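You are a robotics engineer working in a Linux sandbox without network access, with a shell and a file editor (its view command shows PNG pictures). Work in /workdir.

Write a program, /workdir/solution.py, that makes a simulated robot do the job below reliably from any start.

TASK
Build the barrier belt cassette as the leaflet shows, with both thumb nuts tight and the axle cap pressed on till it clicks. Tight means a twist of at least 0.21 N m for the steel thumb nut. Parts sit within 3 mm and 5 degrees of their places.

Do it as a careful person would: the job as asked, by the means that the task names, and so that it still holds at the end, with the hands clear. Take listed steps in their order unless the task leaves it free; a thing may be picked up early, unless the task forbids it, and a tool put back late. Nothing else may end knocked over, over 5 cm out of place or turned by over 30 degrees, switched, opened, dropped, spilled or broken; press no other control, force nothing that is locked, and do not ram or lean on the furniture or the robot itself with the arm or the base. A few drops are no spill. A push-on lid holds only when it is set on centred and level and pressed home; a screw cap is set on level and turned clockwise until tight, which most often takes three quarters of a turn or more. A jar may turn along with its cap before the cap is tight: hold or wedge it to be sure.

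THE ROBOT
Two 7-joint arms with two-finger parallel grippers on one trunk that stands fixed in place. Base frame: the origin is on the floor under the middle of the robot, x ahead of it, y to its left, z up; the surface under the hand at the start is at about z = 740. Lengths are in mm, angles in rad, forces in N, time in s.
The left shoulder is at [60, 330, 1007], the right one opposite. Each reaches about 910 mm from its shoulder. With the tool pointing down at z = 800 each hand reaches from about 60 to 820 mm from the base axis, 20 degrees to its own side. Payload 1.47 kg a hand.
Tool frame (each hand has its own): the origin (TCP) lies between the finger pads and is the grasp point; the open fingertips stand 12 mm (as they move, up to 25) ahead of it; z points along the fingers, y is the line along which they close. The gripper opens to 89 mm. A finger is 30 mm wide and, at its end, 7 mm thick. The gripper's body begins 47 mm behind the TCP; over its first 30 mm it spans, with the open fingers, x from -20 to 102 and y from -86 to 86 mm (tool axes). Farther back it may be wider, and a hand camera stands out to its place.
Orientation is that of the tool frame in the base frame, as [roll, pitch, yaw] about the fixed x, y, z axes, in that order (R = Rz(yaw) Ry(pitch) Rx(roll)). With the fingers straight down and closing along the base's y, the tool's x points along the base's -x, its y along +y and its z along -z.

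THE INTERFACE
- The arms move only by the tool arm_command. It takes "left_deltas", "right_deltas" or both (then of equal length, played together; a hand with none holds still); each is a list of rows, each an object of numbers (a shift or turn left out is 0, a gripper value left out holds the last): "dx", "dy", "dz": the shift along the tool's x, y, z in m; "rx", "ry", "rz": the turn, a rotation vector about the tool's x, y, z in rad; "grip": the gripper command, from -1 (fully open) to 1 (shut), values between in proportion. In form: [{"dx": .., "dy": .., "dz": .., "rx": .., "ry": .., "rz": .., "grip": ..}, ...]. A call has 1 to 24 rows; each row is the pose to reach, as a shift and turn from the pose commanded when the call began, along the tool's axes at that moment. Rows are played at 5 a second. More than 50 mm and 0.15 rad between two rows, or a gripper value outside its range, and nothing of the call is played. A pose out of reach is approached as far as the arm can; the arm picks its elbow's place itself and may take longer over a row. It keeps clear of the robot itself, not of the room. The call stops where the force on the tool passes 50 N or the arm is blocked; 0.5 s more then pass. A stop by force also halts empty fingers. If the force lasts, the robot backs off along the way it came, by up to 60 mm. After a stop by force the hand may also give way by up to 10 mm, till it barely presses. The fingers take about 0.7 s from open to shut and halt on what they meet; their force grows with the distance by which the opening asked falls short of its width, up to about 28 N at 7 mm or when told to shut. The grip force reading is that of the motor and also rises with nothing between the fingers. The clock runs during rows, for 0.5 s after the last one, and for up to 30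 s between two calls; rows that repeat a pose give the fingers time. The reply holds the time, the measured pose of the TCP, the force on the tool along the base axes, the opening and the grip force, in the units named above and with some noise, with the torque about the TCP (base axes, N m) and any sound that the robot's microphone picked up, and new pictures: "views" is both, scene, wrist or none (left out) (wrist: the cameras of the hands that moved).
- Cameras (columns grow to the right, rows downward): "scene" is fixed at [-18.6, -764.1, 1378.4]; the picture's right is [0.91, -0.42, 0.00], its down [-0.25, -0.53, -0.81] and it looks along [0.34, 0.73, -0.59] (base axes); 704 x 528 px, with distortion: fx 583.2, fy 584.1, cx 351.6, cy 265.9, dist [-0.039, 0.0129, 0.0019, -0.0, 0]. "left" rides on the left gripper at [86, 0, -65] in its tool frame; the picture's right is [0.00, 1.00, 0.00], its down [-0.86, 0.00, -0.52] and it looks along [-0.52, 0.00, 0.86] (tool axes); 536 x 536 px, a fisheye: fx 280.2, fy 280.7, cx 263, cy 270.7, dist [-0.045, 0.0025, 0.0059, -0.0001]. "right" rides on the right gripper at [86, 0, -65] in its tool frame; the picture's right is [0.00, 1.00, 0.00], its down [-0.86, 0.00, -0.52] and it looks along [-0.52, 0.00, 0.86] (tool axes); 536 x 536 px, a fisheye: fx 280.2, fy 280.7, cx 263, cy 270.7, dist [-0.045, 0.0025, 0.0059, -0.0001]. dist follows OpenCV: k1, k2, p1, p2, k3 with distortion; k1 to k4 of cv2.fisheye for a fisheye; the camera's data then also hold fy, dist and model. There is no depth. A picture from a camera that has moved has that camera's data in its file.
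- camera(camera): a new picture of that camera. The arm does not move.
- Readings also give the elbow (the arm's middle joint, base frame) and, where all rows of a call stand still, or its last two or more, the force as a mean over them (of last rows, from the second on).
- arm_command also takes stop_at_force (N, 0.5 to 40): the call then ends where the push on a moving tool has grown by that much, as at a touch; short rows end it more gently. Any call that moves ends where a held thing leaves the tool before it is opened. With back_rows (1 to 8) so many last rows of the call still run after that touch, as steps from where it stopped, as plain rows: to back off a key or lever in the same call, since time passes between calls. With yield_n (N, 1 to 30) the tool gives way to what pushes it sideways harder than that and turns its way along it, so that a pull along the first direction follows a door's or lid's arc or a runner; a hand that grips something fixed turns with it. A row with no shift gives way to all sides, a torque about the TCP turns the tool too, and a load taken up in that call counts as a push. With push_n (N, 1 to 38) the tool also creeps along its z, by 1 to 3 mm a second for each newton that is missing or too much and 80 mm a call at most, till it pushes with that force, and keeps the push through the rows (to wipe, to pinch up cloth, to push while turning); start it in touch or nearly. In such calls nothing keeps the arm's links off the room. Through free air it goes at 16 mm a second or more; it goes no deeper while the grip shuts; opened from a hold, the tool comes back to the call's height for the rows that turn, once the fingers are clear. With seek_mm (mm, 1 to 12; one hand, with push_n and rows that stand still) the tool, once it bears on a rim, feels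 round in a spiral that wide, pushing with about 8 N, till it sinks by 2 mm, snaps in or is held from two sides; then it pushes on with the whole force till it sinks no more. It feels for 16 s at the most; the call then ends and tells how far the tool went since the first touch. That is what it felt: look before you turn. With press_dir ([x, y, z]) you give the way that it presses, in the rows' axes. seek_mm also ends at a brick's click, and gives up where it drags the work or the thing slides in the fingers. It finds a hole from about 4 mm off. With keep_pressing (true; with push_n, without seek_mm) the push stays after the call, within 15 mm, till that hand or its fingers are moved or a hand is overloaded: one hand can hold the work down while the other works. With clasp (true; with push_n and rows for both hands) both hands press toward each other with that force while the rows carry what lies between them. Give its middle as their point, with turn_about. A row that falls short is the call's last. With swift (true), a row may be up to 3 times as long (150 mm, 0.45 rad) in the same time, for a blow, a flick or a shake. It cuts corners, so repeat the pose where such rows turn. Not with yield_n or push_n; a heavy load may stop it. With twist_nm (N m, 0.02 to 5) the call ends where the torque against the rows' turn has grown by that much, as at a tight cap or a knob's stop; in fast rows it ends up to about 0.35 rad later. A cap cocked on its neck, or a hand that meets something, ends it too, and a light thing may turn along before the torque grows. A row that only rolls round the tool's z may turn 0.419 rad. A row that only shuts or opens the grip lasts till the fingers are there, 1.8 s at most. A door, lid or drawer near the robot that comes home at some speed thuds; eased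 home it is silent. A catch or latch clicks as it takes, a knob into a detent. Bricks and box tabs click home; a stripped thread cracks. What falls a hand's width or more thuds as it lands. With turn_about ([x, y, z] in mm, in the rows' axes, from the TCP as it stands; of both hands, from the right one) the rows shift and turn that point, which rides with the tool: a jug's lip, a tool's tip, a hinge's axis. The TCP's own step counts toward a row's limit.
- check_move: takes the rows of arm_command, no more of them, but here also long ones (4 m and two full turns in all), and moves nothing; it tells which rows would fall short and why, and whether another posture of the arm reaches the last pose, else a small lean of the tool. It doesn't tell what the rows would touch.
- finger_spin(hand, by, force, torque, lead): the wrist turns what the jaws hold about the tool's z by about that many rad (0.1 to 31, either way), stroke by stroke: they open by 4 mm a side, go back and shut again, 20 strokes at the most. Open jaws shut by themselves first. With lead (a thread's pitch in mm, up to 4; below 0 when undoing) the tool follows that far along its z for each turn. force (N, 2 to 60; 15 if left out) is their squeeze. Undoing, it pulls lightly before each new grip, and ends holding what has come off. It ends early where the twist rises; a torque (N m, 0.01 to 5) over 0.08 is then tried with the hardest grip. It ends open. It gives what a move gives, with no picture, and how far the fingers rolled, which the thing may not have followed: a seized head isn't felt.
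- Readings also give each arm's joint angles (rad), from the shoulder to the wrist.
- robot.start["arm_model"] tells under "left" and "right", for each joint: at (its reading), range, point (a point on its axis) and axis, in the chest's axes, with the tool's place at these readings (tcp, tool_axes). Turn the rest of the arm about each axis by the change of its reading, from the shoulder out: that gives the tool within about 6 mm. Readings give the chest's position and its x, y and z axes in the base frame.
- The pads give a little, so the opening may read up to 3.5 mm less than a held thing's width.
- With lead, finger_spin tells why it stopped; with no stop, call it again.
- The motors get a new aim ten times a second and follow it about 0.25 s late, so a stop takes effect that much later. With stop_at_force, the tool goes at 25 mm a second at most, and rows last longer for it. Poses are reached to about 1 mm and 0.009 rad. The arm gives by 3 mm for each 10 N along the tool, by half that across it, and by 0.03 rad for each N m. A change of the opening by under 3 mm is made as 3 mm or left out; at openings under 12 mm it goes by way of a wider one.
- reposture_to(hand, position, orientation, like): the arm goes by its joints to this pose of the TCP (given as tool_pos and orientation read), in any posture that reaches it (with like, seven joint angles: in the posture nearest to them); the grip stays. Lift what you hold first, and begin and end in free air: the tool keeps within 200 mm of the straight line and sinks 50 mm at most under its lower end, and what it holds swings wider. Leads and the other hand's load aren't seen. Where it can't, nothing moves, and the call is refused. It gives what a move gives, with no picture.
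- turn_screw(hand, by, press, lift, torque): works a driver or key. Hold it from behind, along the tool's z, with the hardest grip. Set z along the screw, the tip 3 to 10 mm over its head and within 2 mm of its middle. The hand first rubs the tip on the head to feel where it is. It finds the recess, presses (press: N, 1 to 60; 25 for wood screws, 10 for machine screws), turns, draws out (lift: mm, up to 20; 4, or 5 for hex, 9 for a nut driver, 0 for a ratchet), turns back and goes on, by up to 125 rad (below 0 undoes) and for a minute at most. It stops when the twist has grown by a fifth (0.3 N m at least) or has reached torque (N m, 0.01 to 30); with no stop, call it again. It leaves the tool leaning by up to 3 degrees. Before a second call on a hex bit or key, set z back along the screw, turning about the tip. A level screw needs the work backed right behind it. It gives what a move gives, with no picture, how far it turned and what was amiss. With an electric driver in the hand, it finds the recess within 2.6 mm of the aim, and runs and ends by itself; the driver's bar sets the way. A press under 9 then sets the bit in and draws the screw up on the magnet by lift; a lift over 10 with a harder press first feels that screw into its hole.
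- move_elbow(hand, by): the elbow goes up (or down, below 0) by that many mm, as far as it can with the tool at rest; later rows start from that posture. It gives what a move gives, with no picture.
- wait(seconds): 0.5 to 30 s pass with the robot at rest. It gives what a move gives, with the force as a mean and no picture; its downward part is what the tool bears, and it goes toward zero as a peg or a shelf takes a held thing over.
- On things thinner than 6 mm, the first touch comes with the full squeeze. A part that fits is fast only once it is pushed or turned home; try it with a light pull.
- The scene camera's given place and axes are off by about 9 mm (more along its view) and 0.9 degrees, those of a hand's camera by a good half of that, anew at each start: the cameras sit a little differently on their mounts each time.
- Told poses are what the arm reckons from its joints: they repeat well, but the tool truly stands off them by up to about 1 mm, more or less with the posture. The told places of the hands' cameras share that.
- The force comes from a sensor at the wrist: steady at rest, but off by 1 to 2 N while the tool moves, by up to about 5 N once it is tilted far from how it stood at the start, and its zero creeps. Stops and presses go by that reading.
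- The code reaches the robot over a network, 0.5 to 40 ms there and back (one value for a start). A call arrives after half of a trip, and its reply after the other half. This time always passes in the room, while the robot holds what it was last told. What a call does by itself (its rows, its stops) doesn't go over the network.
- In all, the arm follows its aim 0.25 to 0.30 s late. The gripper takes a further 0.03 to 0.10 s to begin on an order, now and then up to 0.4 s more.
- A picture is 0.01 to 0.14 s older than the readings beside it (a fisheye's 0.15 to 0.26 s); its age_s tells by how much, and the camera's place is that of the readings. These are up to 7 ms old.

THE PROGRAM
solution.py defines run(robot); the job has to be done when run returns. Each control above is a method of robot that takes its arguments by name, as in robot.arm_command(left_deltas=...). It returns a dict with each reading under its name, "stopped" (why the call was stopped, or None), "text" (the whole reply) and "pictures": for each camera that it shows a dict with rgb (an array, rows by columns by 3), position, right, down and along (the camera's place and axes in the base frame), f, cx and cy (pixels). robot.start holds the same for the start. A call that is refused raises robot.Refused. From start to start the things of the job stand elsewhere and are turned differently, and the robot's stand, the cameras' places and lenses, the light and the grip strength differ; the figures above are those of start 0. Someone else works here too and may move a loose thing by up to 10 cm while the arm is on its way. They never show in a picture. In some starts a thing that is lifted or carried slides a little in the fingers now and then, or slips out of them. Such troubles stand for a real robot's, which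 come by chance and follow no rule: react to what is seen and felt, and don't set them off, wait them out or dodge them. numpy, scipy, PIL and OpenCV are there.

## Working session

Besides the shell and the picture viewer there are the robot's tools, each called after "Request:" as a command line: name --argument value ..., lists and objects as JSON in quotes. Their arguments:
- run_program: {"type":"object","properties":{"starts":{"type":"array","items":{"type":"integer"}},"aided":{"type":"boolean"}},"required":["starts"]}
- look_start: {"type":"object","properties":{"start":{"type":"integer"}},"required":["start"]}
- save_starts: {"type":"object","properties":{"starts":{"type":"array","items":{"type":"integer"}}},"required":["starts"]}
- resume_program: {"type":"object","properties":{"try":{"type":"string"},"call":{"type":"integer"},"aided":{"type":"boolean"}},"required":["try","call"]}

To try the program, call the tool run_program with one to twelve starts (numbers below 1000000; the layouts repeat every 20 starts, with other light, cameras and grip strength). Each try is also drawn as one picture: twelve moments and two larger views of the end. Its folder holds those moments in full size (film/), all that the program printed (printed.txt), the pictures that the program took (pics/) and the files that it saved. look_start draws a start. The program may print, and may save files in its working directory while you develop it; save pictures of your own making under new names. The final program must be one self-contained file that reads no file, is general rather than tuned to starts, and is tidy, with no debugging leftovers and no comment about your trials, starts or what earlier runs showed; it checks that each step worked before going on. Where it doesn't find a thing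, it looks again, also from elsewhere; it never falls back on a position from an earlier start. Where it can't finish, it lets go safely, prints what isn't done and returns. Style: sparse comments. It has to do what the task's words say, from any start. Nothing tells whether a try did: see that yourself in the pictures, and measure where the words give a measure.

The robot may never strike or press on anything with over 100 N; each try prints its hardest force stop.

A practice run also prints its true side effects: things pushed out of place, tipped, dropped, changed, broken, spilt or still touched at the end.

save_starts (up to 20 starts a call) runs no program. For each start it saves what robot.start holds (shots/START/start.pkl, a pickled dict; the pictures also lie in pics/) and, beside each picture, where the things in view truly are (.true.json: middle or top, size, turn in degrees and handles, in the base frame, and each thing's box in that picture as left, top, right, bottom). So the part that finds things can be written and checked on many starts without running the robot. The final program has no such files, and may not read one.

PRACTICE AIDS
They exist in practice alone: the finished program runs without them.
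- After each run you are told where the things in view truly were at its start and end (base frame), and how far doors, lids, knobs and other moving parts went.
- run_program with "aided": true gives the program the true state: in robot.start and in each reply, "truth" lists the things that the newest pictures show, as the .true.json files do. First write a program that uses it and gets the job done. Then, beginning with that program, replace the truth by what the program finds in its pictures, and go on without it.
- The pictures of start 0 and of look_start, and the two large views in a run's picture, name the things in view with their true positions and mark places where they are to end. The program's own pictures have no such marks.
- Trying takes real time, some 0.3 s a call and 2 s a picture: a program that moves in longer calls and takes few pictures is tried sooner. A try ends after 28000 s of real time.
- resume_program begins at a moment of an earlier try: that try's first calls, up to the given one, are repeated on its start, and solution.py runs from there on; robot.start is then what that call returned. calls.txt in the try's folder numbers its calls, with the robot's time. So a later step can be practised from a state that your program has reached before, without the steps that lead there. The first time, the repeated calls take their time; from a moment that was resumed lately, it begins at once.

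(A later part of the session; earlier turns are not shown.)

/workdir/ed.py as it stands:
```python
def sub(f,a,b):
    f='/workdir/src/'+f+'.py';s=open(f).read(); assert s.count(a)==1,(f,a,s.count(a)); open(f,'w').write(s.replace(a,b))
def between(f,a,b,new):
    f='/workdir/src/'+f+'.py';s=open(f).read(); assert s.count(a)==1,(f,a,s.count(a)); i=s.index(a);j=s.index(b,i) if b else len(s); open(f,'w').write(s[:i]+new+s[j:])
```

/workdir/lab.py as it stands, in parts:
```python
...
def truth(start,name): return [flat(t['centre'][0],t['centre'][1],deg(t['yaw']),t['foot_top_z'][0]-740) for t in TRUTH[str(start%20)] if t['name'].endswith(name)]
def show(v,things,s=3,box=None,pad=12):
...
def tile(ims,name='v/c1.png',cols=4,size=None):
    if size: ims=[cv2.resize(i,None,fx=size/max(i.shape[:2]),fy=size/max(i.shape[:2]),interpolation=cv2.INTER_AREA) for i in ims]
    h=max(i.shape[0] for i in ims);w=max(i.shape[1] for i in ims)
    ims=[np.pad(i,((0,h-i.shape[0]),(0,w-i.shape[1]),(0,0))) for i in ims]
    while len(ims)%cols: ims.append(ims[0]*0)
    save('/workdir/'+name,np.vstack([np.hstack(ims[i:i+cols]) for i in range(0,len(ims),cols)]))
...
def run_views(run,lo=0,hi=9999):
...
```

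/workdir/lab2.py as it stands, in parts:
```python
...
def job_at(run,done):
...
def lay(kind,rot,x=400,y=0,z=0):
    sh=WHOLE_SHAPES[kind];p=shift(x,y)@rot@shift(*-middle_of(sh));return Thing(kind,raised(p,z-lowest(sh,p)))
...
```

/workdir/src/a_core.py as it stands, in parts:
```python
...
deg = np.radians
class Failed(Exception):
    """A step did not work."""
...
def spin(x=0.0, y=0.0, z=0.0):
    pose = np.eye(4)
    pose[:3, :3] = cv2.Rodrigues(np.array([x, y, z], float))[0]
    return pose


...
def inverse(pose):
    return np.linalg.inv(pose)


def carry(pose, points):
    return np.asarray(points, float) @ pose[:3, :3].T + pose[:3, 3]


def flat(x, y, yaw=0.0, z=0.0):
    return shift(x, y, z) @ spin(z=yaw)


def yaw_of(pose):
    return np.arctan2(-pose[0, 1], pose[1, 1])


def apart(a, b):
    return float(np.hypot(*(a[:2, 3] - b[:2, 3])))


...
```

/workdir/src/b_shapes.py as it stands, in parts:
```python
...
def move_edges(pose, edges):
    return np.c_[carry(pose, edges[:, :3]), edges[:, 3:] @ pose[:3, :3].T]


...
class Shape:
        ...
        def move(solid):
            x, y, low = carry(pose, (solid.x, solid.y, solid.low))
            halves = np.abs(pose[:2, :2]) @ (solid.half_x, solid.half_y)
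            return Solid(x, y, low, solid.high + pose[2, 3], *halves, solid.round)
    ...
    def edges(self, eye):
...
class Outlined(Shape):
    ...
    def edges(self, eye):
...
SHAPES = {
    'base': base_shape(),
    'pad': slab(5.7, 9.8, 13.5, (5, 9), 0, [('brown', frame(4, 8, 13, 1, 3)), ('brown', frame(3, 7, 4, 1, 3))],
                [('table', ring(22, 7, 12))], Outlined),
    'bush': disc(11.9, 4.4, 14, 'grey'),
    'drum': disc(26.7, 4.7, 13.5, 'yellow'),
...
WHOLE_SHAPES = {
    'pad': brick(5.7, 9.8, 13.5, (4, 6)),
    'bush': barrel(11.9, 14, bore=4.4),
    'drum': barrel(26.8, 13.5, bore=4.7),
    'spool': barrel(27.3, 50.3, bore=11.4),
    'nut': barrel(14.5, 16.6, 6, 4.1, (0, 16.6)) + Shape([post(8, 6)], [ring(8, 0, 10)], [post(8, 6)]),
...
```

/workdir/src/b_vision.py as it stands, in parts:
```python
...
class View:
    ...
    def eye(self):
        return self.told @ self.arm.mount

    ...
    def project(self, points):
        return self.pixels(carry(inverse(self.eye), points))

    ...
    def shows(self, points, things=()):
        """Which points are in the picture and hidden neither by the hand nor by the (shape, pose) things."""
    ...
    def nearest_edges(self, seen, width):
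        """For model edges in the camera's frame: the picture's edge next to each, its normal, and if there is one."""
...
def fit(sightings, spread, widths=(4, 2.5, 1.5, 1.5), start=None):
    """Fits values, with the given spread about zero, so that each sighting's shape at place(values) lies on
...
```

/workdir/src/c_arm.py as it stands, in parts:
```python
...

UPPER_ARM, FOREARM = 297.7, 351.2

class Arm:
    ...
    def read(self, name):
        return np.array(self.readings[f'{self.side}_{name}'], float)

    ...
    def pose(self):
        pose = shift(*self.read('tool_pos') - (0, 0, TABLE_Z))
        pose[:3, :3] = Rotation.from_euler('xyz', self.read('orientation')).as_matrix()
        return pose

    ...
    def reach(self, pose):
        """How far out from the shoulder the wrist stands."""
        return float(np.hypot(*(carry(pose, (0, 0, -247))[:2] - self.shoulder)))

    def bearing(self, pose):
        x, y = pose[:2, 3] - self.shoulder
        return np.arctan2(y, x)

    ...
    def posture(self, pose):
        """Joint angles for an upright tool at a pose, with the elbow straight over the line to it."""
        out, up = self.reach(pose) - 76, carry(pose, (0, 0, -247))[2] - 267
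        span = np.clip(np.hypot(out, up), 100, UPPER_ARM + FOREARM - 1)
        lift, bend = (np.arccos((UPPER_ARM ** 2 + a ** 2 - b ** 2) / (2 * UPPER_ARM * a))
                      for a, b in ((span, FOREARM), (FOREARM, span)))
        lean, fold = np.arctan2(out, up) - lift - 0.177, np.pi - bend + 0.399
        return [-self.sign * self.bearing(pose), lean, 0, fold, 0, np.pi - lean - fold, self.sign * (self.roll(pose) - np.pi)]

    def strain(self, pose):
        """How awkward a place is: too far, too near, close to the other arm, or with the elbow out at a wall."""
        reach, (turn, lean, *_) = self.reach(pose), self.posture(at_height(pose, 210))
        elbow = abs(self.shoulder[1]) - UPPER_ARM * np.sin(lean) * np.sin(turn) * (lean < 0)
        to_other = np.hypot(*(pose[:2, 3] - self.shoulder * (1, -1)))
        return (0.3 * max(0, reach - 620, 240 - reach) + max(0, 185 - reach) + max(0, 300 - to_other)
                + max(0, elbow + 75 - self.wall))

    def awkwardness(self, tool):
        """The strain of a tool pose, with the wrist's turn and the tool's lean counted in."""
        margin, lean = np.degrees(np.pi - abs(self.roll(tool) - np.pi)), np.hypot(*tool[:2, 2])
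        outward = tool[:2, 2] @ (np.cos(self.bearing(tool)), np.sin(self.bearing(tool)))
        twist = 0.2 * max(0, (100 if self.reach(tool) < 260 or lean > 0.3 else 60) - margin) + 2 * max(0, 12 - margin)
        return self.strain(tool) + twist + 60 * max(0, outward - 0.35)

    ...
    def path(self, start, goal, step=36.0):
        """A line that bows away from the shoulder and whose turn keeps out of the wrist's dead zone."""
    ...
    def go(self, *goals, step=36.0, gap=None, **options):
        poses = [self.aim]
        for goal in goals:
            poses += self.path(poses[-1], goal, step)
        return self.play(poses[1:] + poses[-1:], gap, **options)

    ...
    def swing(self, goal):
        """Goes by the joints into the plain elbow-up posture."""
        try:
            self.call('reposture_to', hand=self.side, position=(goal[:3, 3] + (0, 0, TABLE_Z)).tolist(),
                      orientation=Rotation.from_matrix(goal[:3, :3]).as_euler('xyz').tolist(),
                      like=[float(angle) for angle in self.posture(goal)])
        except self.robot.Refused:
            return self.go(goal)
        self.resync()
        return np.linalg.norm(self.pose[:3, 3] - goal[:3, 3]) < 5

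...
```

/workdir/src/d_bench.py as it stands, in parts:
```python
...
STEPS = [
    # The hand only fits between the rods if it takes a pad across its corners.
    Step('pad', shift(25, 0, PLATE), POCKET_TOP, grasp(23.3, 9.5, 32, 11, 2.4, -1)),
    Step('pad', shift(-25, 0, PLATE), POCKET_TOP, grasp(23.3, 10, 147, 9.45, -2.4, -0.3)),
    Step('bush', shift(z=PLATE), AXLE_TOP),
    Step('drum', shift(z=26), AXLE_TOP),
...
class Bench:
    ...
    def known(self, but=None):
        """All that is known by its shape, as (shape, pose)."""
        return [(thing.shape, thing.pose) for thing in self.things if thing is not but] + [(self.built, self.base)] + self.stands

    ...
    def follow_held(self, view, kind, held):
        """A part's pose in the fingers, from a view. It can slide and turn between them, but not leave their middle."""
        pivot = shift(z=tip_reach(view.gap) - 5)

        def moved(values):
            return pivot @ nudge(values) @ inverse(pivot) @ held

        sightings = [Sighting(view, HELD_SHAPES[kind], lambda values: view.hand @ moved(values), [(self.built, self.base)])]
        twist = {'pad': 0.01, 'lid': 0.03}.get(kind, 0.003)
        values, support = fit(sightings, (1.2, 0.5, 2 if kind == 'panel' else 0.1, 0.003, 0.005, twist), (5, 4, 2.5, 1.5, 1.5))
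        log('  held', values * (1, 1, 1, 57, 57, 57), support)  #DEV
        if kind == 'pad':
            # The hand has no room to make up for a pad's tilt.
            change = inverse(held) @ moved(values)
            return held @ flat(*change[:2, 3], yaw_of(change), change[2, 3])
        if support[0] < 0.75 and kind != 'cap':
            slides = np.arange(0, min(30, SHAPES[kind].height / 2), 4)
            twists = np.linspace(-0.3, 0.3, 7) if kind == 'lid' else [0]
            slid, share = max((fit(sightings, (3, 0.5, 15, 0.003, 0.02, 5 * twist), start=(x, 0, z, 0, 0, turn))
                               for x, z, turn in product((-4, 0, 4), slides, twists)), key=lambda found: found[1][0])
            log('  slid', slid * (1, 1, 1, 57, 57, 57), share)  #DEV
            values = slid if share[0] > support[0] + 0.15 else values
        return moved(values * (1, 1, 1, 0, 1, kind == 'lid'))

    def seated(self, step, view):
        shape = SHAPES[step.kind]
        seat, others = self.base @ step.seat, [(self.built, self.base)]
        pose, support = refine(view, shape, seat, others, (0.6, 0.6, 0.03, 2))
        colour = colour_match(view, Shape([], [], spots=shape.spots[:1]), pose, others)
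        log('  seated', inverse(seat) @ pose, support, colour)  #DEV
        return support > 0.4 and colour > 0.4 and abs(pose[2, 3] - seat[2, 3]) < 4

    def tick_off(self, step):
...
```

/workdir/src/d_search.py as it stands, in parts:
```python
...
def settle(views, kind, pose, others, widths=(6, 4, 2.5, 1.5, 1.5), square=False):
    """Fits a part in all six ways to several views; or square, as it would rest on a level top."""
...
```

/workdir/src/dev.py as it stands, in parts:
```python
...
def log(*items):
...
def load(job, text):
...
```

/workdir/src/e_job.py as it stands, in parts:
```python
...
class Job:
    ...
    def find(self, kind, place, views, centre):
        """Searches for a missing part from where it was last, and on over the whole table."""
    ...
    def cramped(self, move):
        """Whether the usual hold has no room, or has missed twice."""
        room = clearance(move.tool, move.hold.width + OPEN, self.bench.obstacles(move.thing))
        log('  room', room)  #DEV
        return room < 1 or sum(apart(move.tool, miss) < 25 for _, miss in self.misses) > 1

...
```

```bash
cd /workdir && cat > t38.py <<'E'
from lab import *
for r in sorted(glob.glob('runs/02[0-5]*')):
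    if not os.path.exists(r+'/state00.pkl'): continue
    k=r.split('start')[1];s=pickle.load(open(r+'/state00.pkl','rb'))
    P=[t for t in s['things'] if t[0]=='panel'];T=truth(int(k),'panel')
    from collections import Counter
    c=Counter(t[0] for t in s['things']);need=Counter(st.kind for st in STEPS)
    print(r[5:],dict(need-c),[ '%.1f/%.0f/%.0f'%(t[2],min([apart(t[1],q) for q in T],default=-1),(np.degrees(yaw_of(t[1])-yaw_of(T[0]))+90)%180-90 if T else 0) for t in P], 'min merit',min((round(t[2],2),t[0]) for t in s['things']))
for l in open('runs/025_start8/truth.txt'):
    c,t=eval(l)
    if c in (572,582,590,593,596,599,602,763,1004,1073): print(c,[(x['centre'],x['yaw'],x['tilt']) for x in t if 'panel' in x['name'] or 'base' in x['name']])
E
python3 t38.py; grep -h "left the tool\|leftthe" runs/0{17,18,19,20,21,22,25}*/log.txt | cut -c1-110 | wc -l; python3 - <<'E'
import glob,re
for r in sorted(glob.glob('/workdir/runs/0[12]*')):
    try: L=open(r+'/log.txt').read().split('\n');TR={int(l.split()[0]):l for l in open(r+'/trace.txt')}
    except: continue
    kind=None
    for l in L:
        m=re.match(r'\[\d+\] (\d+) (\w+) ',l)
        if m: kind=m.group(2);at=l[l.find('(')+1:l.find('@')]
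        if 'held thing left' in l and '>' in l:
            c=int(l[1:l.find(']')]);print(r[14:],kind,at,'->',TR[c].split('[')[1].split(']')[0],l.split('in row')[1][:3] if 'in row' in l else '')
E
```

```text
021_start12 {} ['2.5/1/-0', '2.2/1/-0', '1.9/1/-1'] min merit (np.float64(1.29), 'bush')
021_start14 {} ['2.3/1/0', '2.0/2/0', '1.8/4/-1'] min merit (np.float64(1.3), 'bush')
021_start17 {} ['3.0/1/0', '2.1/1/1', '1.8/0/0'] min merit (np.float64(1.31), 'bush')
021_start18 {} ['2.2/0/0', '2.2/1/0', '1.5/1/1'] min merit (np.float64(1.32), 'bush')
021_start2 {} ['2.4/0/-0', '1.9/1/-0', '1.0/1/-0'] min merit (np.float64(1.02), 'panel')
021_start20 {} ['2.3/1/0', '1.9/0/-0', '1.3/2/-4'] min merit (np.float64(1.31), 'panel')
021_start21 {} ['2.5/1/1', '2.3/0/1', '2.3/1/-0'] min merit (np.float64(1.28), 'bush')
021_start9 {} ['3.1/1/0', '2.9/1/-0', '2.5/1/1'] min merit (np.float64(1.3), 'bush')
022_start14 {} ['2.2/1/0', '2.0/1/4', '1.9/2/0'] min merit (np.float64(1.28), 'bush')
022_start17 {} ['2.9/1/0', '1.9/2/-3', '1.8/0/0'] min merit (np.float64(1.31), 'bush')
022_start2 {} ['2.4/0/-0', '1.8/2/1', '1.2/1/0'] min merit (np.float64(1.16), 'panel')
022_start20 {} ['2.3/0/-0', '2.1/2/-2', '1.2/2/-4'] min merit (np.float64(1.15), 'panel')
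022_start21 {} ['2.4/0/0', '2.3/1/-1', '2.2/1/1'] min merit (np.float64(1.26), 'bush')
022_start3 {} ['2.9/1/1', '2.4/0/1', '2.0/1/0'] min merit (np.float64(1.28), 'bush')
022_start4 {'panel': 1} ['2.7/1/0', '1.5/2/1'] min merit (np.float64(1.33), 'bush')
022_start9 {} ['3.1/1/0', '2.9/1/-0', '2.4/1/0'] min merit (np.float64(1.26), 'bush')
025_start0 {} ['2.2/1/1', '1.9/4/-2', '1.6/3/-1'] min merit (np.float64(1.31), 'bush')
025_start1 {} ['2.5/1/-0', '2.5/2/-0', '2.3/2/0'] min merit (np.float64(1.26), 'bush')
025_start10 {} ['2.4/1/0', '1.6/2/2', '1.0/1/1'] min merit (np.float64(0.99), 'panel')
025_start12 {} ['2.6/1/-0', '2.3/1/0', '1.8/0/-0'] min merit (np.float64(1.27), 'bush')
025_start13 {} ['2.3/1/-1', '2.3/1/0', '2.2/1/-0'] min merit (np.float64(1.31), 'bush')
025_start15 {} ['3.1/1/0', '2.5/1/0', '2.1/1/1'] min merit (np.float64(1.33), 'bush')
025_start16 {} ['2.2/0/0', '2.1/1/-0', '1.2/1/0'] min merit (np.float64(1.18), 'panel')
025_start18 {} ['2.2/0/0', '2.2/1/1', '1.5/1/1'] min merit (np.float64(1.3), 'bush')
025_start19 {} ['2.0/1/1', '1.6/1/-0', '1.4/1/3'] min merit (np.float64(1.27), 'bush')
025_start5 {} ['1.9/1/1', '1.8/1/1', '1.3/1/-2'] min merit (np.float64(1.32), 'bush')
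025_start6 {'roller': 1} ['1.8/2/1', '1.7/1/-1', '1.6/1/-0'] min merit (np.float64(0.86), 'roller')
025_start8 {} ['3.4/1/-0', '2.4/0/0', '2.0/1/-0'] min merit (np.float64(1.29), 'bush')
582 [([498.0, 49.0, 809.0], 82.0, 0), ([321.0, 9.0, 2.0], 57.0, 90), ([569.0, -333.0, 798.0], 15.0, 0), ([582.0, -381.0, 798.0], 15.0, 0)]
763 [([498.0, 49.0, 809.0], 82.0, 0), ([321.0, 9.0, 2.0], 57.0, 90), ([569.0, -333.0, 798.0], 15.0, 0), ([582.0, -381.0, 798.0], 15.0, 0)]
1004 [([498.0, 49.0, 809.0], 82.0, 0), ([321.0, 9.0, 2.0], 57.0, 90), ([569.0, -333.0, 798.0], 15.0, 0), ([582.0, -382.0, 798.0], 15.0, 0)]
1073 [([498.0, 49.0, 809.0], 82.0, 0), ([321.0, 9.0, 2.0], 57.0, 90), ([549.0, -247.0, 758.0], 9.0, 108), ([581.0, -382.0, 798.0], 15.0, 0)]
21
014_start4 drum 367.2 -143.3 0.0  -> 373.  -95.3 191.7  11
018_start4 bush 470.5 -201.4 0.0  ->  441.8 -161.4  195.6  7 
018_start4 bush 550.4 -27.8 0.0  -> 427.2 -34.8 194.8  6 
019_start19 spool 503.9 -163.2 0.0  ->  503.4 -162.8  221.   5 
019_start19 pillar 333.0 125.7 12.0  -> 366.6 -18.2 253.6  16
019_start4 pad 260.8 -137.9 0.0  ->  256.6 -135.5  200.5  5 
019_start4 pad 309.3 -209.6 0.0  -> 358.1  67.3  54.3  3 
019_start7 pad 519.6 -117.5 0.0  -> 395.4 138.5  85.8  19
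020_start1 None 565.5 -353.7 12.0  ->  562.8 -410.9   57.   4 
021_start12 roller 479.0 107.5 12.0  -> 443.   67.  254.4  6 
021_start17 spool 554.3 -223.6 0.0  ->  552.5 -223.6  222.   5 
021_start9 pad 270.4 34.5 0.0  ->  517.9 -139.3   54.2  3 
022_start14 panel 517.9 -356.5 12.0  ->  516.6 -356.   138.   4 
022_start20 spool 249.5 -76.9 0.0  -> 275.9 -26.1 222.   10
022_start20 bush 551.1 18.3 0.0  -> 483.3  55.7 192.1  5 
022_start3 roller 432.1 106.7 12.0  -> 446.6  81.5 254.   8 
022_start9 spool 408.6 -297.9 0.0  ->  407.2 -298.   206.7  4 
023_start3 roller 432.1 106.7 12.0  -> 446.1  80.2 254.6  8 
024_start20 bush 551.2 18.3 0.0  -> 478.8  58.  191.7  5 
024_start20 bush 511.8 9.3 11.5  -> 260.2 -79.8  75.2  19
025_start0 panel 553.2 -84.4 1.9  ->  497.3 -118.9   28.   1 
025_start12 nut 468.2 -177.1 14.2  -> 508.1 286.  259.9  12
025_start19 bush 481.0 -419.9 0.0  ->  472.1 -126.5  192.1  24
025_start19 panel 415.9 -484.9 1.9  ->  495.6 -473.9   95.2  15
025_start19 lid 558.4 112.4 0.0  -> 559.5 112.8  62.5  4 
```

View /workdir/runs/025_start8/film.png

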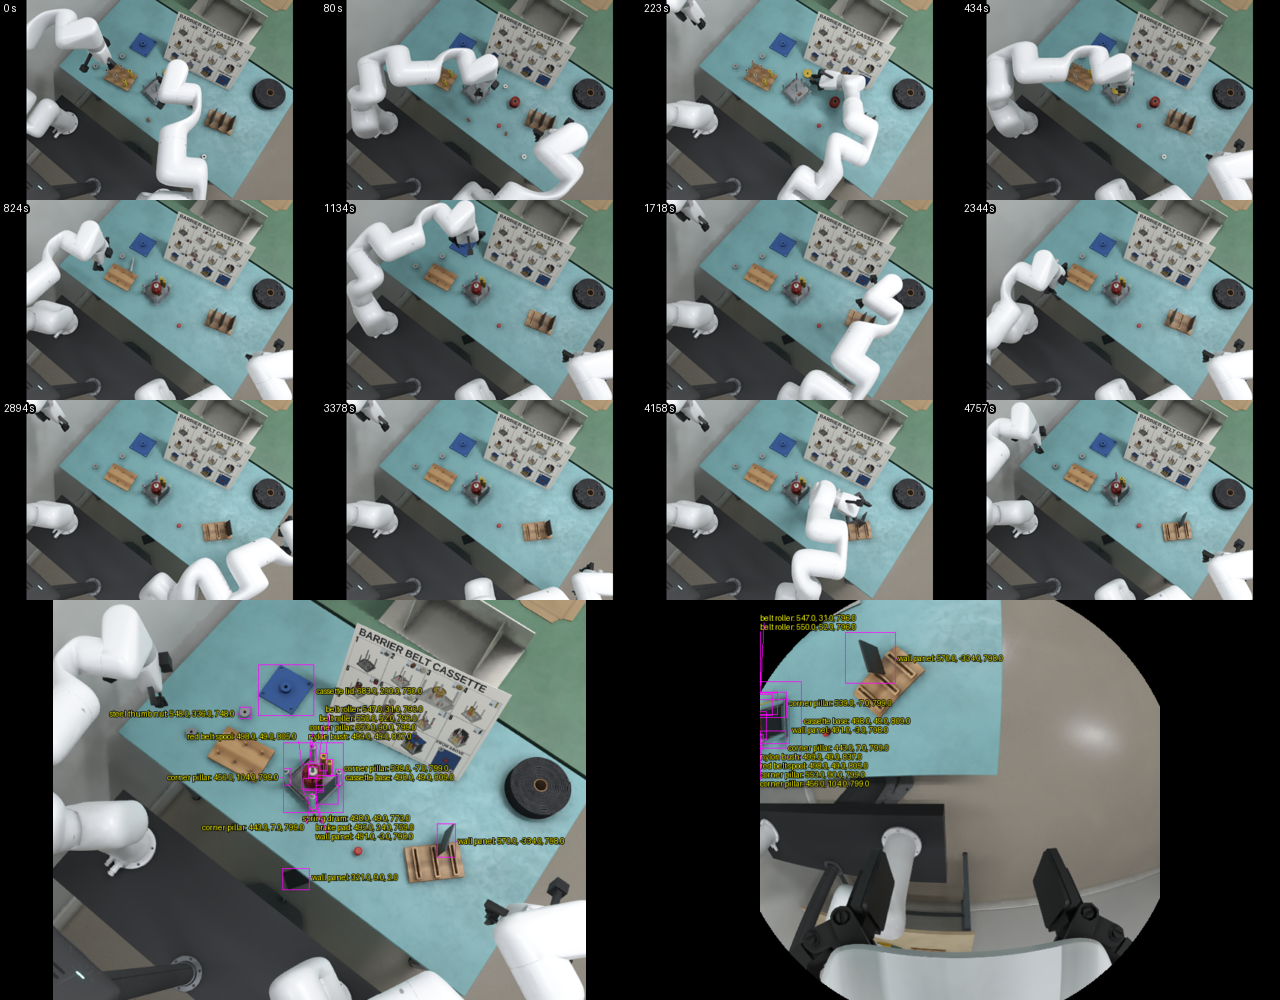

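```bash
cd /workdir && ./tr 025_start1 363 170 | head -42; ./tr 025_start5 358 170 | head -36; python3 - <<'E'
for r in ('1','5'):
  last=None
  for l in open(f'/workdir/runs/025_start{r}/truth.txt'):
    c,t=eval(l)
    q=[(x['centre'],x['tilt']) for x in t if 'bush' in x['name'] and x['centre'][0]<300]
    if c>360 and q and q!=last: print(r,c,q);last=q
E
```

```text
== runs/025_start1
[377]   DROP bush (302.7 -244.3 191.6 @138.3) (263.0 228.0 191.4 @-55.5)
[378]     > arm_command heard: thud
[379]   trouble dropped (302.3 -244.2 191.5 @138.3) 0.00 [-0.26 -0.44  0.4 ]
[379]   TROUBLE dropped (302.3 -244.2 191.5 @138.3) 0.00 [ 0.1  0.5 -0.4]
[412]   found bush [ 168.75 -464.72   11.5 ] up [ 0.49 -0.87  0.  ] 0.37 [ 0.36  1.    1.    1.    4.    1.   -5.27]
[440]   found bush [ 171.77 -462.8    11.5 ] up [ 0.42 -0.91  0.  ] 0.31 [ 0.29  1.    1.    1.    4.    1.   -3.25]
[468]   found bush [ 631.16 -226.25   11.5 ] up [-0.02  1.    0.  ] 0.47 [0.47 1.   1.   1.   4.   1.   0.11]
[496]   found bush [ 625.55 -142.76   13.05] up [ 0.96 -0.05  0.28] 0.49 [0.55 0.98 1.   1.   4.   0.   2.74]
[527]   found bush [ 625.89 -142.48   12.95] up [ 0.96 -0.09  0.25] 0.48 [0.54 0.99 1.   1.   4.   0.   1.7 ]
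[555]   found bush [ 626.24 -228.72   11.5 ] up [1.   0.02 0.  ] 0.48 [0.48 0.93 1.   1.   4.   1.   4.18]
[583]   found bush [ 625.97 -144.46   12.76] up [ 0.96 -0.15  0.22] 0.47 [0.53 0.98 1.   1.   4.   0.   0.98]
[611]   found bush [553.22  14.08  23.5 ] up [-1.   -0.08  0.  ] 0.27 [0.26 0.77 1.   1.   3.   1.   9.05]
[641]   found bush [630.32  27.81  11.5 ] up [ 1.   -0.01  0.  ] 0.44 [0.44 0.85 1.   1.   4.   1.   0.62]
[671]   found bush [ 625.63 -145.11   12.85] up [ 0.96 -0.14  0.24] 0.45 [0.51 0.98 1.   1.   4.   0.   1.67]
[701]   found bush [168.95 466.32  11.5 ] up [0.53 0.85 0.  ] 0.34 [ 0.33  0.92  1.    1.    4.    1.   -7.54]
[731]   found bush [249.47  15.61  23.62] up [-0.23 -0.39  0.89] 0.39 [0.44 0.93 1.   1.   4.   0.   6.19]
[761]   found bush [284.03 604.14  13.  ] up [0.   0.96 0.28] 0.24 [ 0.27  0.94  1.    1.    4.    0.   -7.09]
[791]   found bush [502.48 385.83  24.63] up [0.98 0.1  0.16] 0.35 [0.42 0.85 1.   0.97 4.   0.   8.26]
[806]   found bush [552.64 112.58 137.62] up [-0.16 -0.98  0.09] 0.24 [  0.59   0.97   0.     1.     2.     0.   125.44]
[836]   found bush [170.61 464.73  12.53] up [0.28 0.94 0.17] 0.34 [ 0.38  0.94  1.    1.    4.    0.   -6.39]
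[836]   rescue left 30.74 (598.0 -141.3 30.6 @-2.9) tilt -30.00 width 23.79 rest [-0. -0. -1.] push None room 6.43
[840]     > arm_command left OOR: row 13 (row 13: the arm is stretched; short by 12.0 mm and 0.122 rad)
[842]     > arm_command left OOR: row 2 (row 2: the arm is stretched; short by 11.0 mm and 0.105 rad)
[842]   TROUBLE the way to it is blocked (578.0 -108.8 258.0 @17.8) 32.00 [-0.2  1.   0. ]
[846]     > arm_command left OOR: row 2 (row 2: the arm is stretched; short by 5.0 mm and 0.0 rad)
[846]   back off the hand caught on something (580.0 -107.5 263.0 @17.8) 32.00
[877]   found bush [ 631.04 -307.98   11.5 ] up [-0.03 -1.    0.  ] 0.49 [ 0.49  0.97  1.    1.    4.    1.   -1.68]
[905]   found bush [ 630.61 -308.28   11.5 ] up [-0.01 -1.    0.  ] 0.48 [ 0.48  0.98  1.    1.    4.    1.   -0.82]
[933]   found bush [ 626.74 -228.68   11.5 ] up [1. 0. 0.] 0.48 [0.48 0.92 1.   1.   4.   1.   2.52]
[961]   found bush [ 168.34 -465.31   11.5 ] up [ 0.5  -0.87  0.  ] 0.34 [ 0.33  1.    1.    1.    4.    1.   -7.06]
[991]   found bush [ 628.88 -156.09   11.5 ] up [ 1. -0.  0.] 0.48 [ 0.48  0.92  1.    1.    4.    1.   -2.3 ]
[1007]   found bush [ 176.42 -484.99   13.15] up [-0.98 -0.    0.22] 0.27 [ 0.3   0.94  1.    1.    4.    0.   -1.18]
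[1021]   found bush [248.15  14.59  23.77] up [ 0.44 -0.16  0.88] 0.42 [0.47 0.91 1.   1.   4.   0.   6.74]
[1051]   found bush [170.4  467.07  11.5 ] up [0.07 1.   0.  ] 0.28 [ 0.26  0.93  1.    1.    4.    1.   -6.42]
[1067]   found bush [ 566.9  -203.14  104.09] up [0.84 0.01 0.54] 0.25 [ 0.58  0.97  0.    1.    3.    0.   90.63]
[1097]   found bush [466.87 603.13  12.81] up [-0.    0.97  0.23] 0.27 [ 0.3   0.87  1.    1.    4.    0.   -2.14]
[1127]   found bush [181.17 556.04  13.37] up [-0.78 -0.    0.63] 0.37 [ 0.43  0.88  1.    1.    3.    0.   -2.81]
[1157]   found bush [173.17 463.54  11.5 ] up [0.49 0.87 0.  ] 0.37 [ 0.36  0.92  1.    1.    4.    1.   -2.99]
[1187]   found bush [296.7  602.74  12.94] up [-0.01  0.96  0.26] 0.25 [ 0.29  0.89  1.    1.    4.    0.   -3.97]
[1217]   found bush [170.45 466.72  11.5 ] up [0.04 1.   0.  ] 0.30 [ 0.28  0.94  1.    1.    4.    1.   -6.41]
[1217]   rescue right -13.54 (598.4 -307.1 29.8 @178.5) tilt 30.00 width 14.00 rest [-1.  0.  0.] push None room 3.27
== runs/025_start5
[372]   DROP bush (297.4 -254.4 192.2 @-156.8) (-47.3 58.5 191.9 @120.5)
[374]   trouble dropped (297.7 -253.9 191.7 @-156.8) 0.00 [-0.13  0.05  0.2 ]
[374]   TROUBLE dropped (297.7 -253.9 191.7 @-156.8) 0.00 [-0.1 -0.1 -0.2]
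[408]   found bush [227.07 -60.47  11.5 ] up [-1.   -0.03  0.  ] 0.15 [0.16 0.4  1.   1.   4.   1.   5.48]
[437]   found bush [224.05 221.81  12.24] up [0.99 0.   0.12] 0.27 [0.31 0.67 1.   1.   4.   0.   0.12]
[467]   found bush [224.53 382.92  11.5 ] up [-1.    0.01  0.  ] 0.36 [ 0.35  0.94  1.    1.    4.    1.   -1.2 ]
[482]   found bush [302.09 552.24  12.88] up [-0.01  0.97  0.25] 0.27 [ 0.3   0.84  1.    1.    4.    0.   -2.43]
[512]   found bush [264.45 552.09  12.87] up [-0.01  0.97  0.24] 0.29 [ 0.33  0.96  1.    1.    4.    0.   -1.5 ]
[542]   found bush [ 682.8  -121.43   13.09] up [0.95 0.   0.3 ] 0.44 [ 0.5   1.    1.    1.    4.    0.   -2.07]
[572]   found bush [ 683.47 -122.65   13.23] up [ 0.92 -0.18  0.35] 0.43 [ 0.48  0.97  1.    1.    4.    0.   -1.3 ]
[600]   found bush [ 691.16 -282.03   11.5 ] up [-0.05  1.    0.  ] 0.43 [ 0.43  0.98  1.    1.    4.    1.   -0.19]
[628]   found bush [ 224.44 -552.44   11.5 ] up [-1.  0.  0.] 0.29 [ 0.28  1.    1.    1.    3.    1.   -0.16]
[656]   found bush [ 691.98 -292.95   11.5 ] up [-0.02  1.    0.  ] 0.36 [ 0.35  1.    1.    1.    4.    1.   -2.51]
[670]   found bush [ 223.44 -508.9    12.28] up [0.99 0.03 0.12] 0.20 [ 0.23  0.86  1.    1.    4.    0.   -4.2 ]
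[670]   rescue left 23.84 (660.4 -121.5 32.1 @0.1) tilt -45.00 width 23.79 rest [ 0. -0. -1.] push None room 4.92
[673]     > arm_command left OOR: row 22 (row 22: the arm is stretched; short by 16.0 mm and 0.07 rad)
[675]     > arm_command left OOR: row 2 (row 2: the arm is stretched; short by 16.0 mm and 0.07 rad)
[675]   TROUBLE the way to it is blocked (625.0 -43.8 264.5 @24.0) 31.30 [-0.6  0.4 -0.1]
[679]     > arm_command left OOR: row 2 (row 2: the arm is stretched; short by 7.0 mm and 0.0 rad)
[679]   back off the hand caught on something (625.0 -42.9 268.4 @23.5) 31.30
[711]   found bush [ 682.55 -124.17   13.18] up [ 0.93 -0.16  0.33] 0.44 [ 0.49  0.96  1.    1.    4.    0.   -0.01]
[739]   found bush [ 683.22 -124.93   13.22] up [ 0.92 -0.17  0.35] 0.43 [ 0.48  0.93  1.    1.    4.    0.   -1.94]
[767]   found bush [ 690.78 -281.74   11.5 ] up [-0.06  1.    0.  ] 0.48 [0.48 0.98 1.   1.   4.   1.   0.35]
[795]   found bush [ 223.71 -555.95   11.5 ] up [1. 0. 0.] 0.22 [ 0.2   0.85  1.    1.    4.    1.   -7.99]
[823]   found bush [ 690.67 -281.62   11.5 ] up [-0.1  1.   0. ] 0.46 [0.46 0.97 1.   1.   4.   1.   0.06]
[851]   found bush [ 225.06 -353.23   11.5 ] up [-1.   -0.01  0.  ] 0.29 [ 0.27  0.9   1.    1.    4.    1.   -1.11]
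[865]   found bush [ 577.98 -656.89   12.92] up [-0.01 -0.97  0.26] 0.27 [ 0.3   1.    1.    1.    4.    0.   -7.39]
[895]   found bush [686.35  59.26  11.5 ] up [-0.05 -1.    0.  ] 0.41 [ 0.41  0.8   1.    1.    4.    1.   -1.87]
[925]   found bush [223.87 240.36  11.68] up [ 1.   -0.01  0.02] 0.28 [ 0.32  0.74  1.    1.    4.    0.   -1.48]
[940]   found bush [229.15 438.43  13.36] up [-0.92 -0.02  0.4 ] 0.28 [ 0.31  0.83  1.    1.    4.    0.   -2.47]
[970]   found bush [316.12 551.82  12.85] up [-0.01  0.97  0.24] 0.28 [ 0.31  0.85  1.    1.    4.    0.   -1.  ]
[1000]   found bush [225.84 512.68  11.5 ] up [-1.   -0.05  0.  ] 0.36 [0.35 0.96 1.   1.   4.   1.   0.77]
[1000]   rescue right -83.64 (671.4 -283.0 37.7 @-176.4) tilt 45.00 width 14.00 rest [-1. -0.  0.] push None room 0.18
[1010]   TROUBLE the grip missed (672.4 -282.4 37.6 @-176.2) 0.00 [-0.2  0.8 -0.3]
[1044]   found bush [ 686.63 -124.54   13.06] up [ 0.95 -0.11  0.29] 0.40 [ 0.45  0.97  1.    1.    4.    0.   -0.87]
1 363 [([239.0, -336.0, 747.0], 0)]
1 381 [([145.0, -303.0, 747.0], 0)]
5 376 [([117.0, -176.0, 747.0], 0)]
```

```bash
cd /workdir && cat > t39.py <<'E'
from lab2 import *
vs=run_views('025_start19',800,826);V=list(vs.values())[-4:]
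job=job_at('025_start19',10);b=job.bench
t=lay('pillar',spin(x=np.pi/2),501,-260.5)
r=settle(V,'pillar',t.pose,b.known(),square=True);print(r.merit,r.info)
ims=[show(v,[(WHOLE_SHAPES['pillar'],r.pose)],5,pad=15) for v in V]
for v in V:
    sh=WHOLE_SHAPES['pillar'];e=sh.edges(carry(inverse(r.pose),v.eye[:3,3]));e=e[v.shows(carry(r.pose,e[:,:3]),[(sh,r.pose)])]
    tg,ac,f=v.nearest_edges(move_edges(inverse(v.eye)@r.pose,e),1.5);m=((v.project(carry(r.pose,e[:,:3]))-tg)*ac).sum(1)
    fl=np.abs(e[:,5])>.9
    print(len(e),'flank',fl.sum(),(f&(abs(m)<.9))[fl].mean(),m[fl].round(1),'rims',(f&(abs(m)<.9))[~fl].mean())
tile(ims,cols=4,size=330)
E
python3 t39.py; ./tr 025_start12 272 170 | head -8;  ./tr 025_start12 1069 170 | grep -v "found.* 0\.[0-3][0-9] \[" | head -50; ./tr 025_start18 447 170 | head -4
```

```text
0.48965975544922913 (np.float64(0.4946172248803828), np.float32(0.96845114), np.True_, np.float64(1.0), 4, True, np.float64(-1.4570696637569247))
55 flank 20 0.5 [ 1.7  2.   1.7  1.1  1.7  0.8  0.8  1.7  1.7  1.7 -0.4 -0.5 -0.3 -0.3 -0.5  0.   0.4  0.5  0.3  0.4] rims 0.7428571428571429
38 flank 20 0.25 [ 2.2 -0.8  2.2  2.2  2.2  2.2  2.2  1.7  1.7 -2.1 -0.4  2.2  2.2  2.2  2.2  2.2  0.3  0.2  0.3  2.2] rims 0.6111111111111112
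55 flank 20 0.35 [-1.6  2.2  2.2  2.2 -0.8  1.7  2.2 -1.1  0.4  0.5  1.8  1.7  0.6  0.1  0.   0.6  2.2  0.5 -1.6  2.2] rims 0.6
55 flank 20 0.4 [-2.1 -1.6 -1.4  2.2 -1.7 -1.7 -0.9  1.7  1.7  1.7  0.3  2.2  0.2  0.1  0.4  0.7  1.   0.4  0.4  0.8] rims 0.6285714285714286
== runs/025_start12
[286]   DROP pillar (416.7 55.4 253.3 @133.7) (13.7 -79.9 254.3 @-59.9)
[287]     > arm_command heard: thud
[288]   trouble dropped (416.5 55.9 253.6 @133.7) 0.00 [-0.21  0.22 -0.4 ]
[288]   TROUBLE dropped (416.5 55.9 253.6 @133.7) 0.00 [-0.3  0.   0.4]
[306]   found pillar [353.08  79.5    7.12] up [-0.19  0.98  0.  ] 0.55 [0.57 0.71 1.   1.   4.   1.   1.22]
[336]   found pillar [349.35  78.61   7.12] up [-0.21  0.98  0.  ] 0.53 [0.54 0.97 1.   1.   4.   1.   0.09]
[366]   found pillar [353.71  79.65   7.12] up [-0.2   0.98  0.  ] 0.50 [0.51 0.73 1.   1.   4.   1.   2.54]
== runs/025_start12
[1082]   DROP nut (564.6 7.1 192.6 @97.0) (-119.1 0.3 192.9 @-95.9)
[1083]     > arm_command heard: thud
[1084]   trouble dropped (564.5 7.0 192.6 @97.0) 0.00 [0.78 0.2  0.3 ]
[1084]   TROUBLE dropped (564.5 7.0 192.6 @97.0) 0.00 [-0.1 -0.8 -0.3]
[1118]   found nut [751.11  96.49  14.23] up [-1.   -0.09 -0.  ] 0.43 [ 0.42  0.97  1.    1.    4.    1.   -3.61]
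[1148]   found nut [745.4  131.82  16.09] up [-0.95 -0.07 -0.31] 0.42 [0.47 0.95 1.   1.   4.   0.   1.7 ]
[1178]   found nut [757.82 -73.02  14.4 ] up [ 0.97 -0.13  0.22] 0.42 [ 0.47  0.94  1.    1.    4.    0.   -4.83]
[1296]   rescue left 34.78 (728.4 94.4 31.7 @5.2) tilt -15.00 width 29.00 rest [-0. -0.  1.] push None room 1.01
[1299]     > arm_command left OOR: row 23 (row 23: the arm is stretched; short by 18.0 mm and 0.105 rad)
[1301]     > arm_command left OOR: row 2 (row 2: the arm is stretched; short by 8.0 mm and 0.035 rad)
[1301]   TROUBLE the way to it is blocked (704.9 118.2 261.8 @16.1) 36.90 [ 0.1 -1.8 -0.7]
[1305]     > arm_command left OOR: row 2 (row 2: the arm is stretched; short by 6.0 mm and 0.0 rad)
[1305]   back off the hand caught on something (703.3 118.7 266.8 @16.2) 36.90
[1336]   found nut [762.95 -76.81  13.67] up [ 0.86 -0.18  0.48] 0.47 [ 0.54  1.    1.    1.    3.    0.   -6.95]
[1366]   found nut [759.1  -74.27  14.24] up [ 0.94 -0.16  0.31] 0.41 [ 0.47  0.95  1.    1.    4.    0.   -5.09]
[1394]   found nut [ 713.21 -182.45   14.23] up [-0.85 -0.53 -0.  ] 0.57 [0.59 0.78 1.   1.   4.   1.   0.19]
[1524]   rescue right 65.87 (697.9 -192.1 30.8 @32.0) tilt -30.00 width 29.00 rest [-0. -0.  1.] push None room 37.43
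[1536]   set down -14.54 (580.0 -200.0 0.0 @-88.0) (580.6 -216.5 26.0 @-88.0)
[1542]   touched -0.77 [-0.56 -1.79  0.64]
[1562]   found nut [ 583.77 -199.95    8.3 ] up [0. 0. 1.] 0.75 [ 0.79  0.92  1.    1.    4.    1.   -6.08]
[1569]   TROUBLE it is no longer there (583.2 -198.7 55.0 @-69.7) 38.80 [-0.3 -0.2 -0.3]
[1589]   found nut [ 583.83 -200.04    8.3 ] up [ 0. -0. -1.] 0.73 [ 0.77  0.91  1.    1.    4.    1.   -0.65]
[1589]   rescue right 44.90 (583.7 -214.5 27.4 @-90.6) tilt 60.00 width 29.02 rest [ 0.73  0.69 -0.  ] push None room 18.53
[1599]   set down -14.06 (468.3 -180.1 14.3 @-0.6) (478.4 -180.2 29.1 @179.4)
[1605]   touched 0.04 [-1.57 -0.38  0.08]
[1625]   found nut [ 459.92 -177.15   14.23] up [-1. -0. -0.] 0.67 [0.7  0.77 1.   1.   4.   1.   0.34]
[1625]   rescue left 79.75 (441.8 -177.2 30.8 @0.1) tilt -30.00 width 29.00 rest [-0.  0.  1.] push None room 19.80
[1636]   set down -20.27 (480.0 400.0 0.0 @-89.9) (480.0 383.5 26.2 @-89.9)
[1638]     > arm_command heard: thud stopped in row 12 (left hand): the held thing left the tool
[1638]   TROUBLE it did not get to a free place (508.1 286.0 259.9 @-135.4) 0.00 [-0.5 -0.8  0.2]
[1671]   found nut [518.99 193.12   8.3 ] up [-0.  0. -1.] 0.82 [ 0.87  0.9   1.    1.    4.    1.   -1.08]
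[1671]   rescue left 51.88 (528.2 199.0 29.7 @-147.4) tilt -30.00 width 29.02 rest [-0.97  0.23 -0.  ] push None room 7.65
[1682]   set down -11.99 (579.6 248.3 14.5 @-87.4) (579.0 261.3 25.6 @92.6)
[1688]   touched 0.36 [ 1.1 -0.4 -0.5]
[1723]   found nut [753.63 102.61  13.31] up [ 0.82 -0.16  0.56] 0.41 [ 0.47  0.82  1.    1.    4.    0.   -1.19]
[1753]   found nut [760.84 -72.6   15.55] up [-0.98 -0.06 -0.19] 0.44 [0.51 0.97 1.   1.   3.   0.   1.81]
[1783]   found nut [757.29 -70.83  14.42] up [ 0.98 -0.1   0.15] 0.40 [ 0.45  0.92  1.    1.    4.    0.   -4.58]
[1869]   found nut [580.01 239.97  14.23] up [ 0.05 -1.    0.  ] 0.69 [0.72 0.77 1.   1.   4.   1.   0.38]
[1869]   rescue left 89.12 (580.9 221.9 30.8 @92.8) tilt -30.00 width 29.00 rest [0. 0. 1.] push None room 50.00
[1880]   set down -8.35 (480.0 400.0 0.0 @-87.2) (480.8 383.7 27.5 @-87.2)
[1886]   touched 0.32 [-1.85  0.39 -1.62]
[1906]   found nut [480.69 399.6    8.3 ] up [0. 0. 1.] 0.83 [ 0.88  0.9   1.    1.    4.    1.   -0.78]
[1961]   seated (0.1 0.0 0.6 @-0.0) 0.90 1.00
== runs/025_start18
[461]   DROP pillar (504.3 59.7 253.0 @85.5) (108.0 27.5 253.5 @3.4)
[462]     > arm_command heard: thud
[463]   trouble dropped (504.5 60.1 252.4 @85.5) 0.00 [-0.21 -0.08  0.1 ]
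```

View /workdir/v/c1.png

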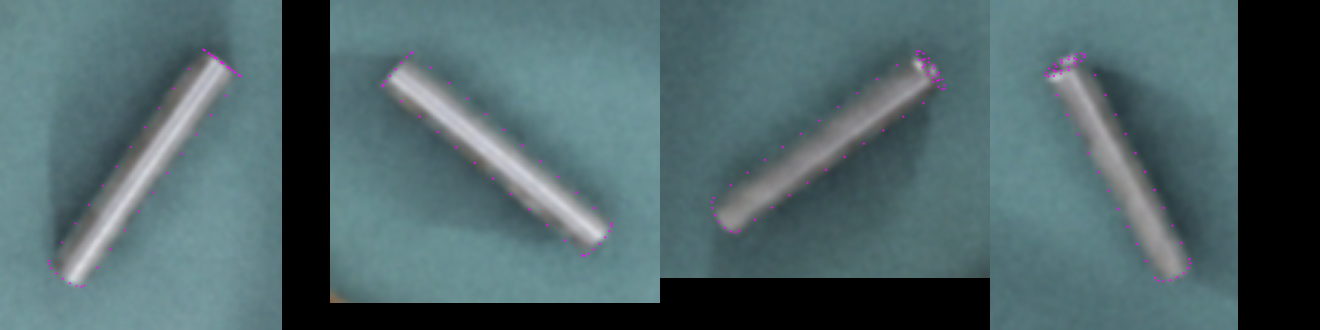

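```bash
cd /workdir && cp -r src src_025 && cat ed.py && cat > p.py <<'E'
from ed import *
sub('c_arm','''    def bearing(self, pose):''','''    def span(self, pose):
        """How far the arm has to stretch."""
        x, y, z = carry(inverse(pose), (*self.shoulder, SHOULDER_Z))
        return np.hypot(np.hypot(x, y) - WRIST_OFFSET, z + HAND)

    def in_reach(self, pose):
        """The pose, with the tool leaning outward if the arm is too short for it."""
        axis = np.array([np.sin(self.bearing(pose)), -np.cos(self.bearing(pose)), 0]) @ pose[:3, :3]
        leaning = (pose @ spin(*axis * lean) for lean in deg(np.arange(45)))
        return next((tried for tried in leaning if self.span(tried) < LONGEST), pose)

    def bearing(self, pose):''')
sub('c_arm','UPPER_ARM, FOREARM = 297.7, 351.2','UPPER_ARM, FOREARM, WRIST_OFFSET, HAND = 297.7, 351.2, 76.0, 247.0\nSHOULDER_Z, LONGEST = 267.0, 640.0')
sub('c_arm','carry(pose, (0, 0, -247))[:2]','carry(pose, (0, 0, -HAND))[:2]')
sub('c_arm','self.reach(pose) - 76, carry(pose, (0, 0, -247))[2] - 267','self.reach(pose) - WRIST_OFFSET, carry(pose, (0, 0, -HAND))[2] - SHOULDER_Z')
sub('c_arm','return self.strain(tool) + twist + 60 * max(0, outward - 0.35)','return self.strain(tool) + twist + 60 * max(0, outward - 0.35) + 10 * max(0, self.span(tool) + 10 - LONGEST)')
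sub('c_arm','poses += self.path(poses[-1], goal, step)','poses += self.path(poses[-1], self.in_reach(goal), step)')
sub('c_arm','''posture."""
        try:''','''posture."""
        goal = self.in_reach(goal)
        try:''')
sub('e_job','''        """Whether the usual hold has no room, or has missed twice."""''','''        """Whether the usual hold has no room, is out of reach, or has missed twice."""''')
sub('e_job','''        return room < 1 or sum(apart(move.tool, miss) < 25 for _, miss in self.misses) > 1''','''        missed = sum(apart(move.tool, miss) < 25 for _, miss in self.misses)
        return room < 1 or move.arm.span(move.tool) > LONGEST - 10 or missed > 1''')
between('d_bench','''        if kind == 'pad':
            # The hand has no room''','''    def seated(''','''        if support[0] < 0.75 and kind != 'cap':
            slides = np.arange(0, min(30, SHAPES[kind].height / 2), 4)
            twists = np.linspace(-0.3, 0.3, 7) if kind in ('pad', 'lid') else [0]
            spread = (3, 0.5, 3, 0.05, 0.1, 0.15) if kind == 'pad' else (3, 0.5, 15, 0.003, 0.02, 5 * twist)
            slid, share = max((fit(sightings, spread, start=(x, 0, z, 0, 0, turn))
                               for x, z, turn in product((-4, 0, 4), slides, twists)), key=lambda found: found[1][0])
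            log('  slid', slid * (1, 1, 1, 57, 57, 57), share)  #DEV
            values = slid if share[0] > support[0] + 0.15 else values
        if kind != 'pad':
            return moved(values * (1, 1, 1, 0, 1, kind == 'lid'))
        # Between the rods the hand has no room to make up for a pad's tilt, and little for its turn.
        if np.linalg.norm(values[3:]) > 0.1:
            raise Failed('it has turned in the fingers')
        change = inverse(held) @ moved(values)
        return held @ flat(*change[:2, 3], yaw_of(change), change[2, 3])

''')
E
python3 p.py; cat > t40.py <<'E'
from lab2 import *
import lab,re
for r in ['025_start19','021_start9','022_start20','025_start12','022_start14','022_start3','025_start10']:
    L=open(f'runs/{r}/log.txt').read().split('\n');todo=[];on=None
    for l in L:
        m=re.match(r'\[\d+\] (\d+) (\w+) ',l)
        if m: on=(0 if '[25' in l else 1 if '[-25' in l else None) if m.group(2)=='pad' else None
        if on is not None and (' held ' in l or ' seat ' in l) and '>' not in l: todo.append((int(l[1:l.find(']')]),on,' held ' in l))
    vs=run_views(r,0,todo[-1][0]);job=job_at(r,0);print(r)
    for c,on,first in todo[:9]:
        if first: held=inverse(STEPS[on].hold.tool)
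        print(c,end=' ')
        try: held=job.bench.follow_held(vs[c],'pad',held)
        except Failed as e: print('   ->',e)
E
python3 t40.py 2>&1 | cut -c1-90
```

```text
def sub(f,a,b):
    f='/workdir/src/'+f+'.py';s=open(f).read(); assert s.count(a)==1,(f,a,s.count(a)); open(f,'w').write(s.replace(a,b))
def between(f,a,b,new):
    f='/workdir/src/'+f+'.py';s=open(f).read(); assert s.count(a)==1,(f,a,s.count(a)); i=s.index(a);j=s.index(b,i) if b else len(s); open(f,'w').write(s[:i]+new+s[j:])
025_start19
67   held [-0.34 -0.11  0.   -0.01 -0.03  0.12] [0.66]
  slid [-0.42 -0.14  0.22 -0.33 -1.15  0.16] [0.66]
74   held [ 0.45 -0.11  0.01 -0.   -0.01 -0.05] [0.32]
  slid [ 4.1   0.25  3.16 -2.92  1.68  0.07] [0.39]
97   held [ 0.17  0.12  0.    0.01  0.   -0.28] [0.5]
  slid [-0.35 -0.09  0.87 -0.94 -1.2  -8.43] [1.]
   -> it has turned in the fingers
104   held [ 0.93 -0.16  0.01  0.01  0.   -0.1 ] [0.34]
  slid [ 4.27 -0.13 -3.25  0.44  7.56  0.49] [0.68]
   -> it has turned in the fingers
108   held [-0.05  0.35  0.01 -0.   -0.01 -0.01] [0.31]
  slid [ 4.38 -0.29 -3.05  0.41  7.84  1.67] [0.55]
   -> it has turned in the fingers
112   held [ 0.01  0.19  0.   -0.   -0.01 -0.01] [0.28]
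  slid [ 2.29 -0.35 -0.95  1.94  3.34 -2.48] [0.41]
116   held [-0.26 -0.15 -0.    0.    0.   -0.06] [0.25]
  slid [ 2.85 -0.25  0.57  1.41  5.33 -0.83] [0.48]
120   held [ 2.72  0.23  0.01 -0.01  0.03  0.07] [0.45]
  slid [ 1.78  0.2   2.83 -0.39 -3.82  1.36] [0.47]
124   held [-0.12 -0.62 -0.    0.02 -0.01 -0.14] [0.45]
  slid [ 1.32  0.03 -7.39 -1.35  7.02  0.38] [0.57]
Traceback (most recent call last):
  File "/workdir/t40.py", line 9, in <module>
    vs=run_views(r,0,todo[-1][0]);job=job_at(r,0);print(r)
                                      ~~~~~~^^^^^
  File "/workdir/lab2.py", line 12, in job_at
    b.table,b.stands=s['table'],[(Shape([Solid(*x) for x in sh],[]),p) for sh,p in s['stan
                     ~^^^^^^^^^
KeyError: 'table'
```

```bash
cd /workdir && cat > t41.py <<'E'
from lab2 import *
ims=[]
for r,cs,on in [('025_start19',(67,74),0),('025_start19',(104,112),1),('025_start12',(67,74),0),('025_start12',(104,108),1)]:
    vs=run_views(r,0,130)
    for c in cs:
        v=vs[c];ims.append(show(v,[(SHAPES['pad'],v.hand@inverse(STEPS[on].hold.tool))],4,(215,260,300,345)))
tile(ims,cols=4)
E
python3 t41.py
```

```text
(no output)
```

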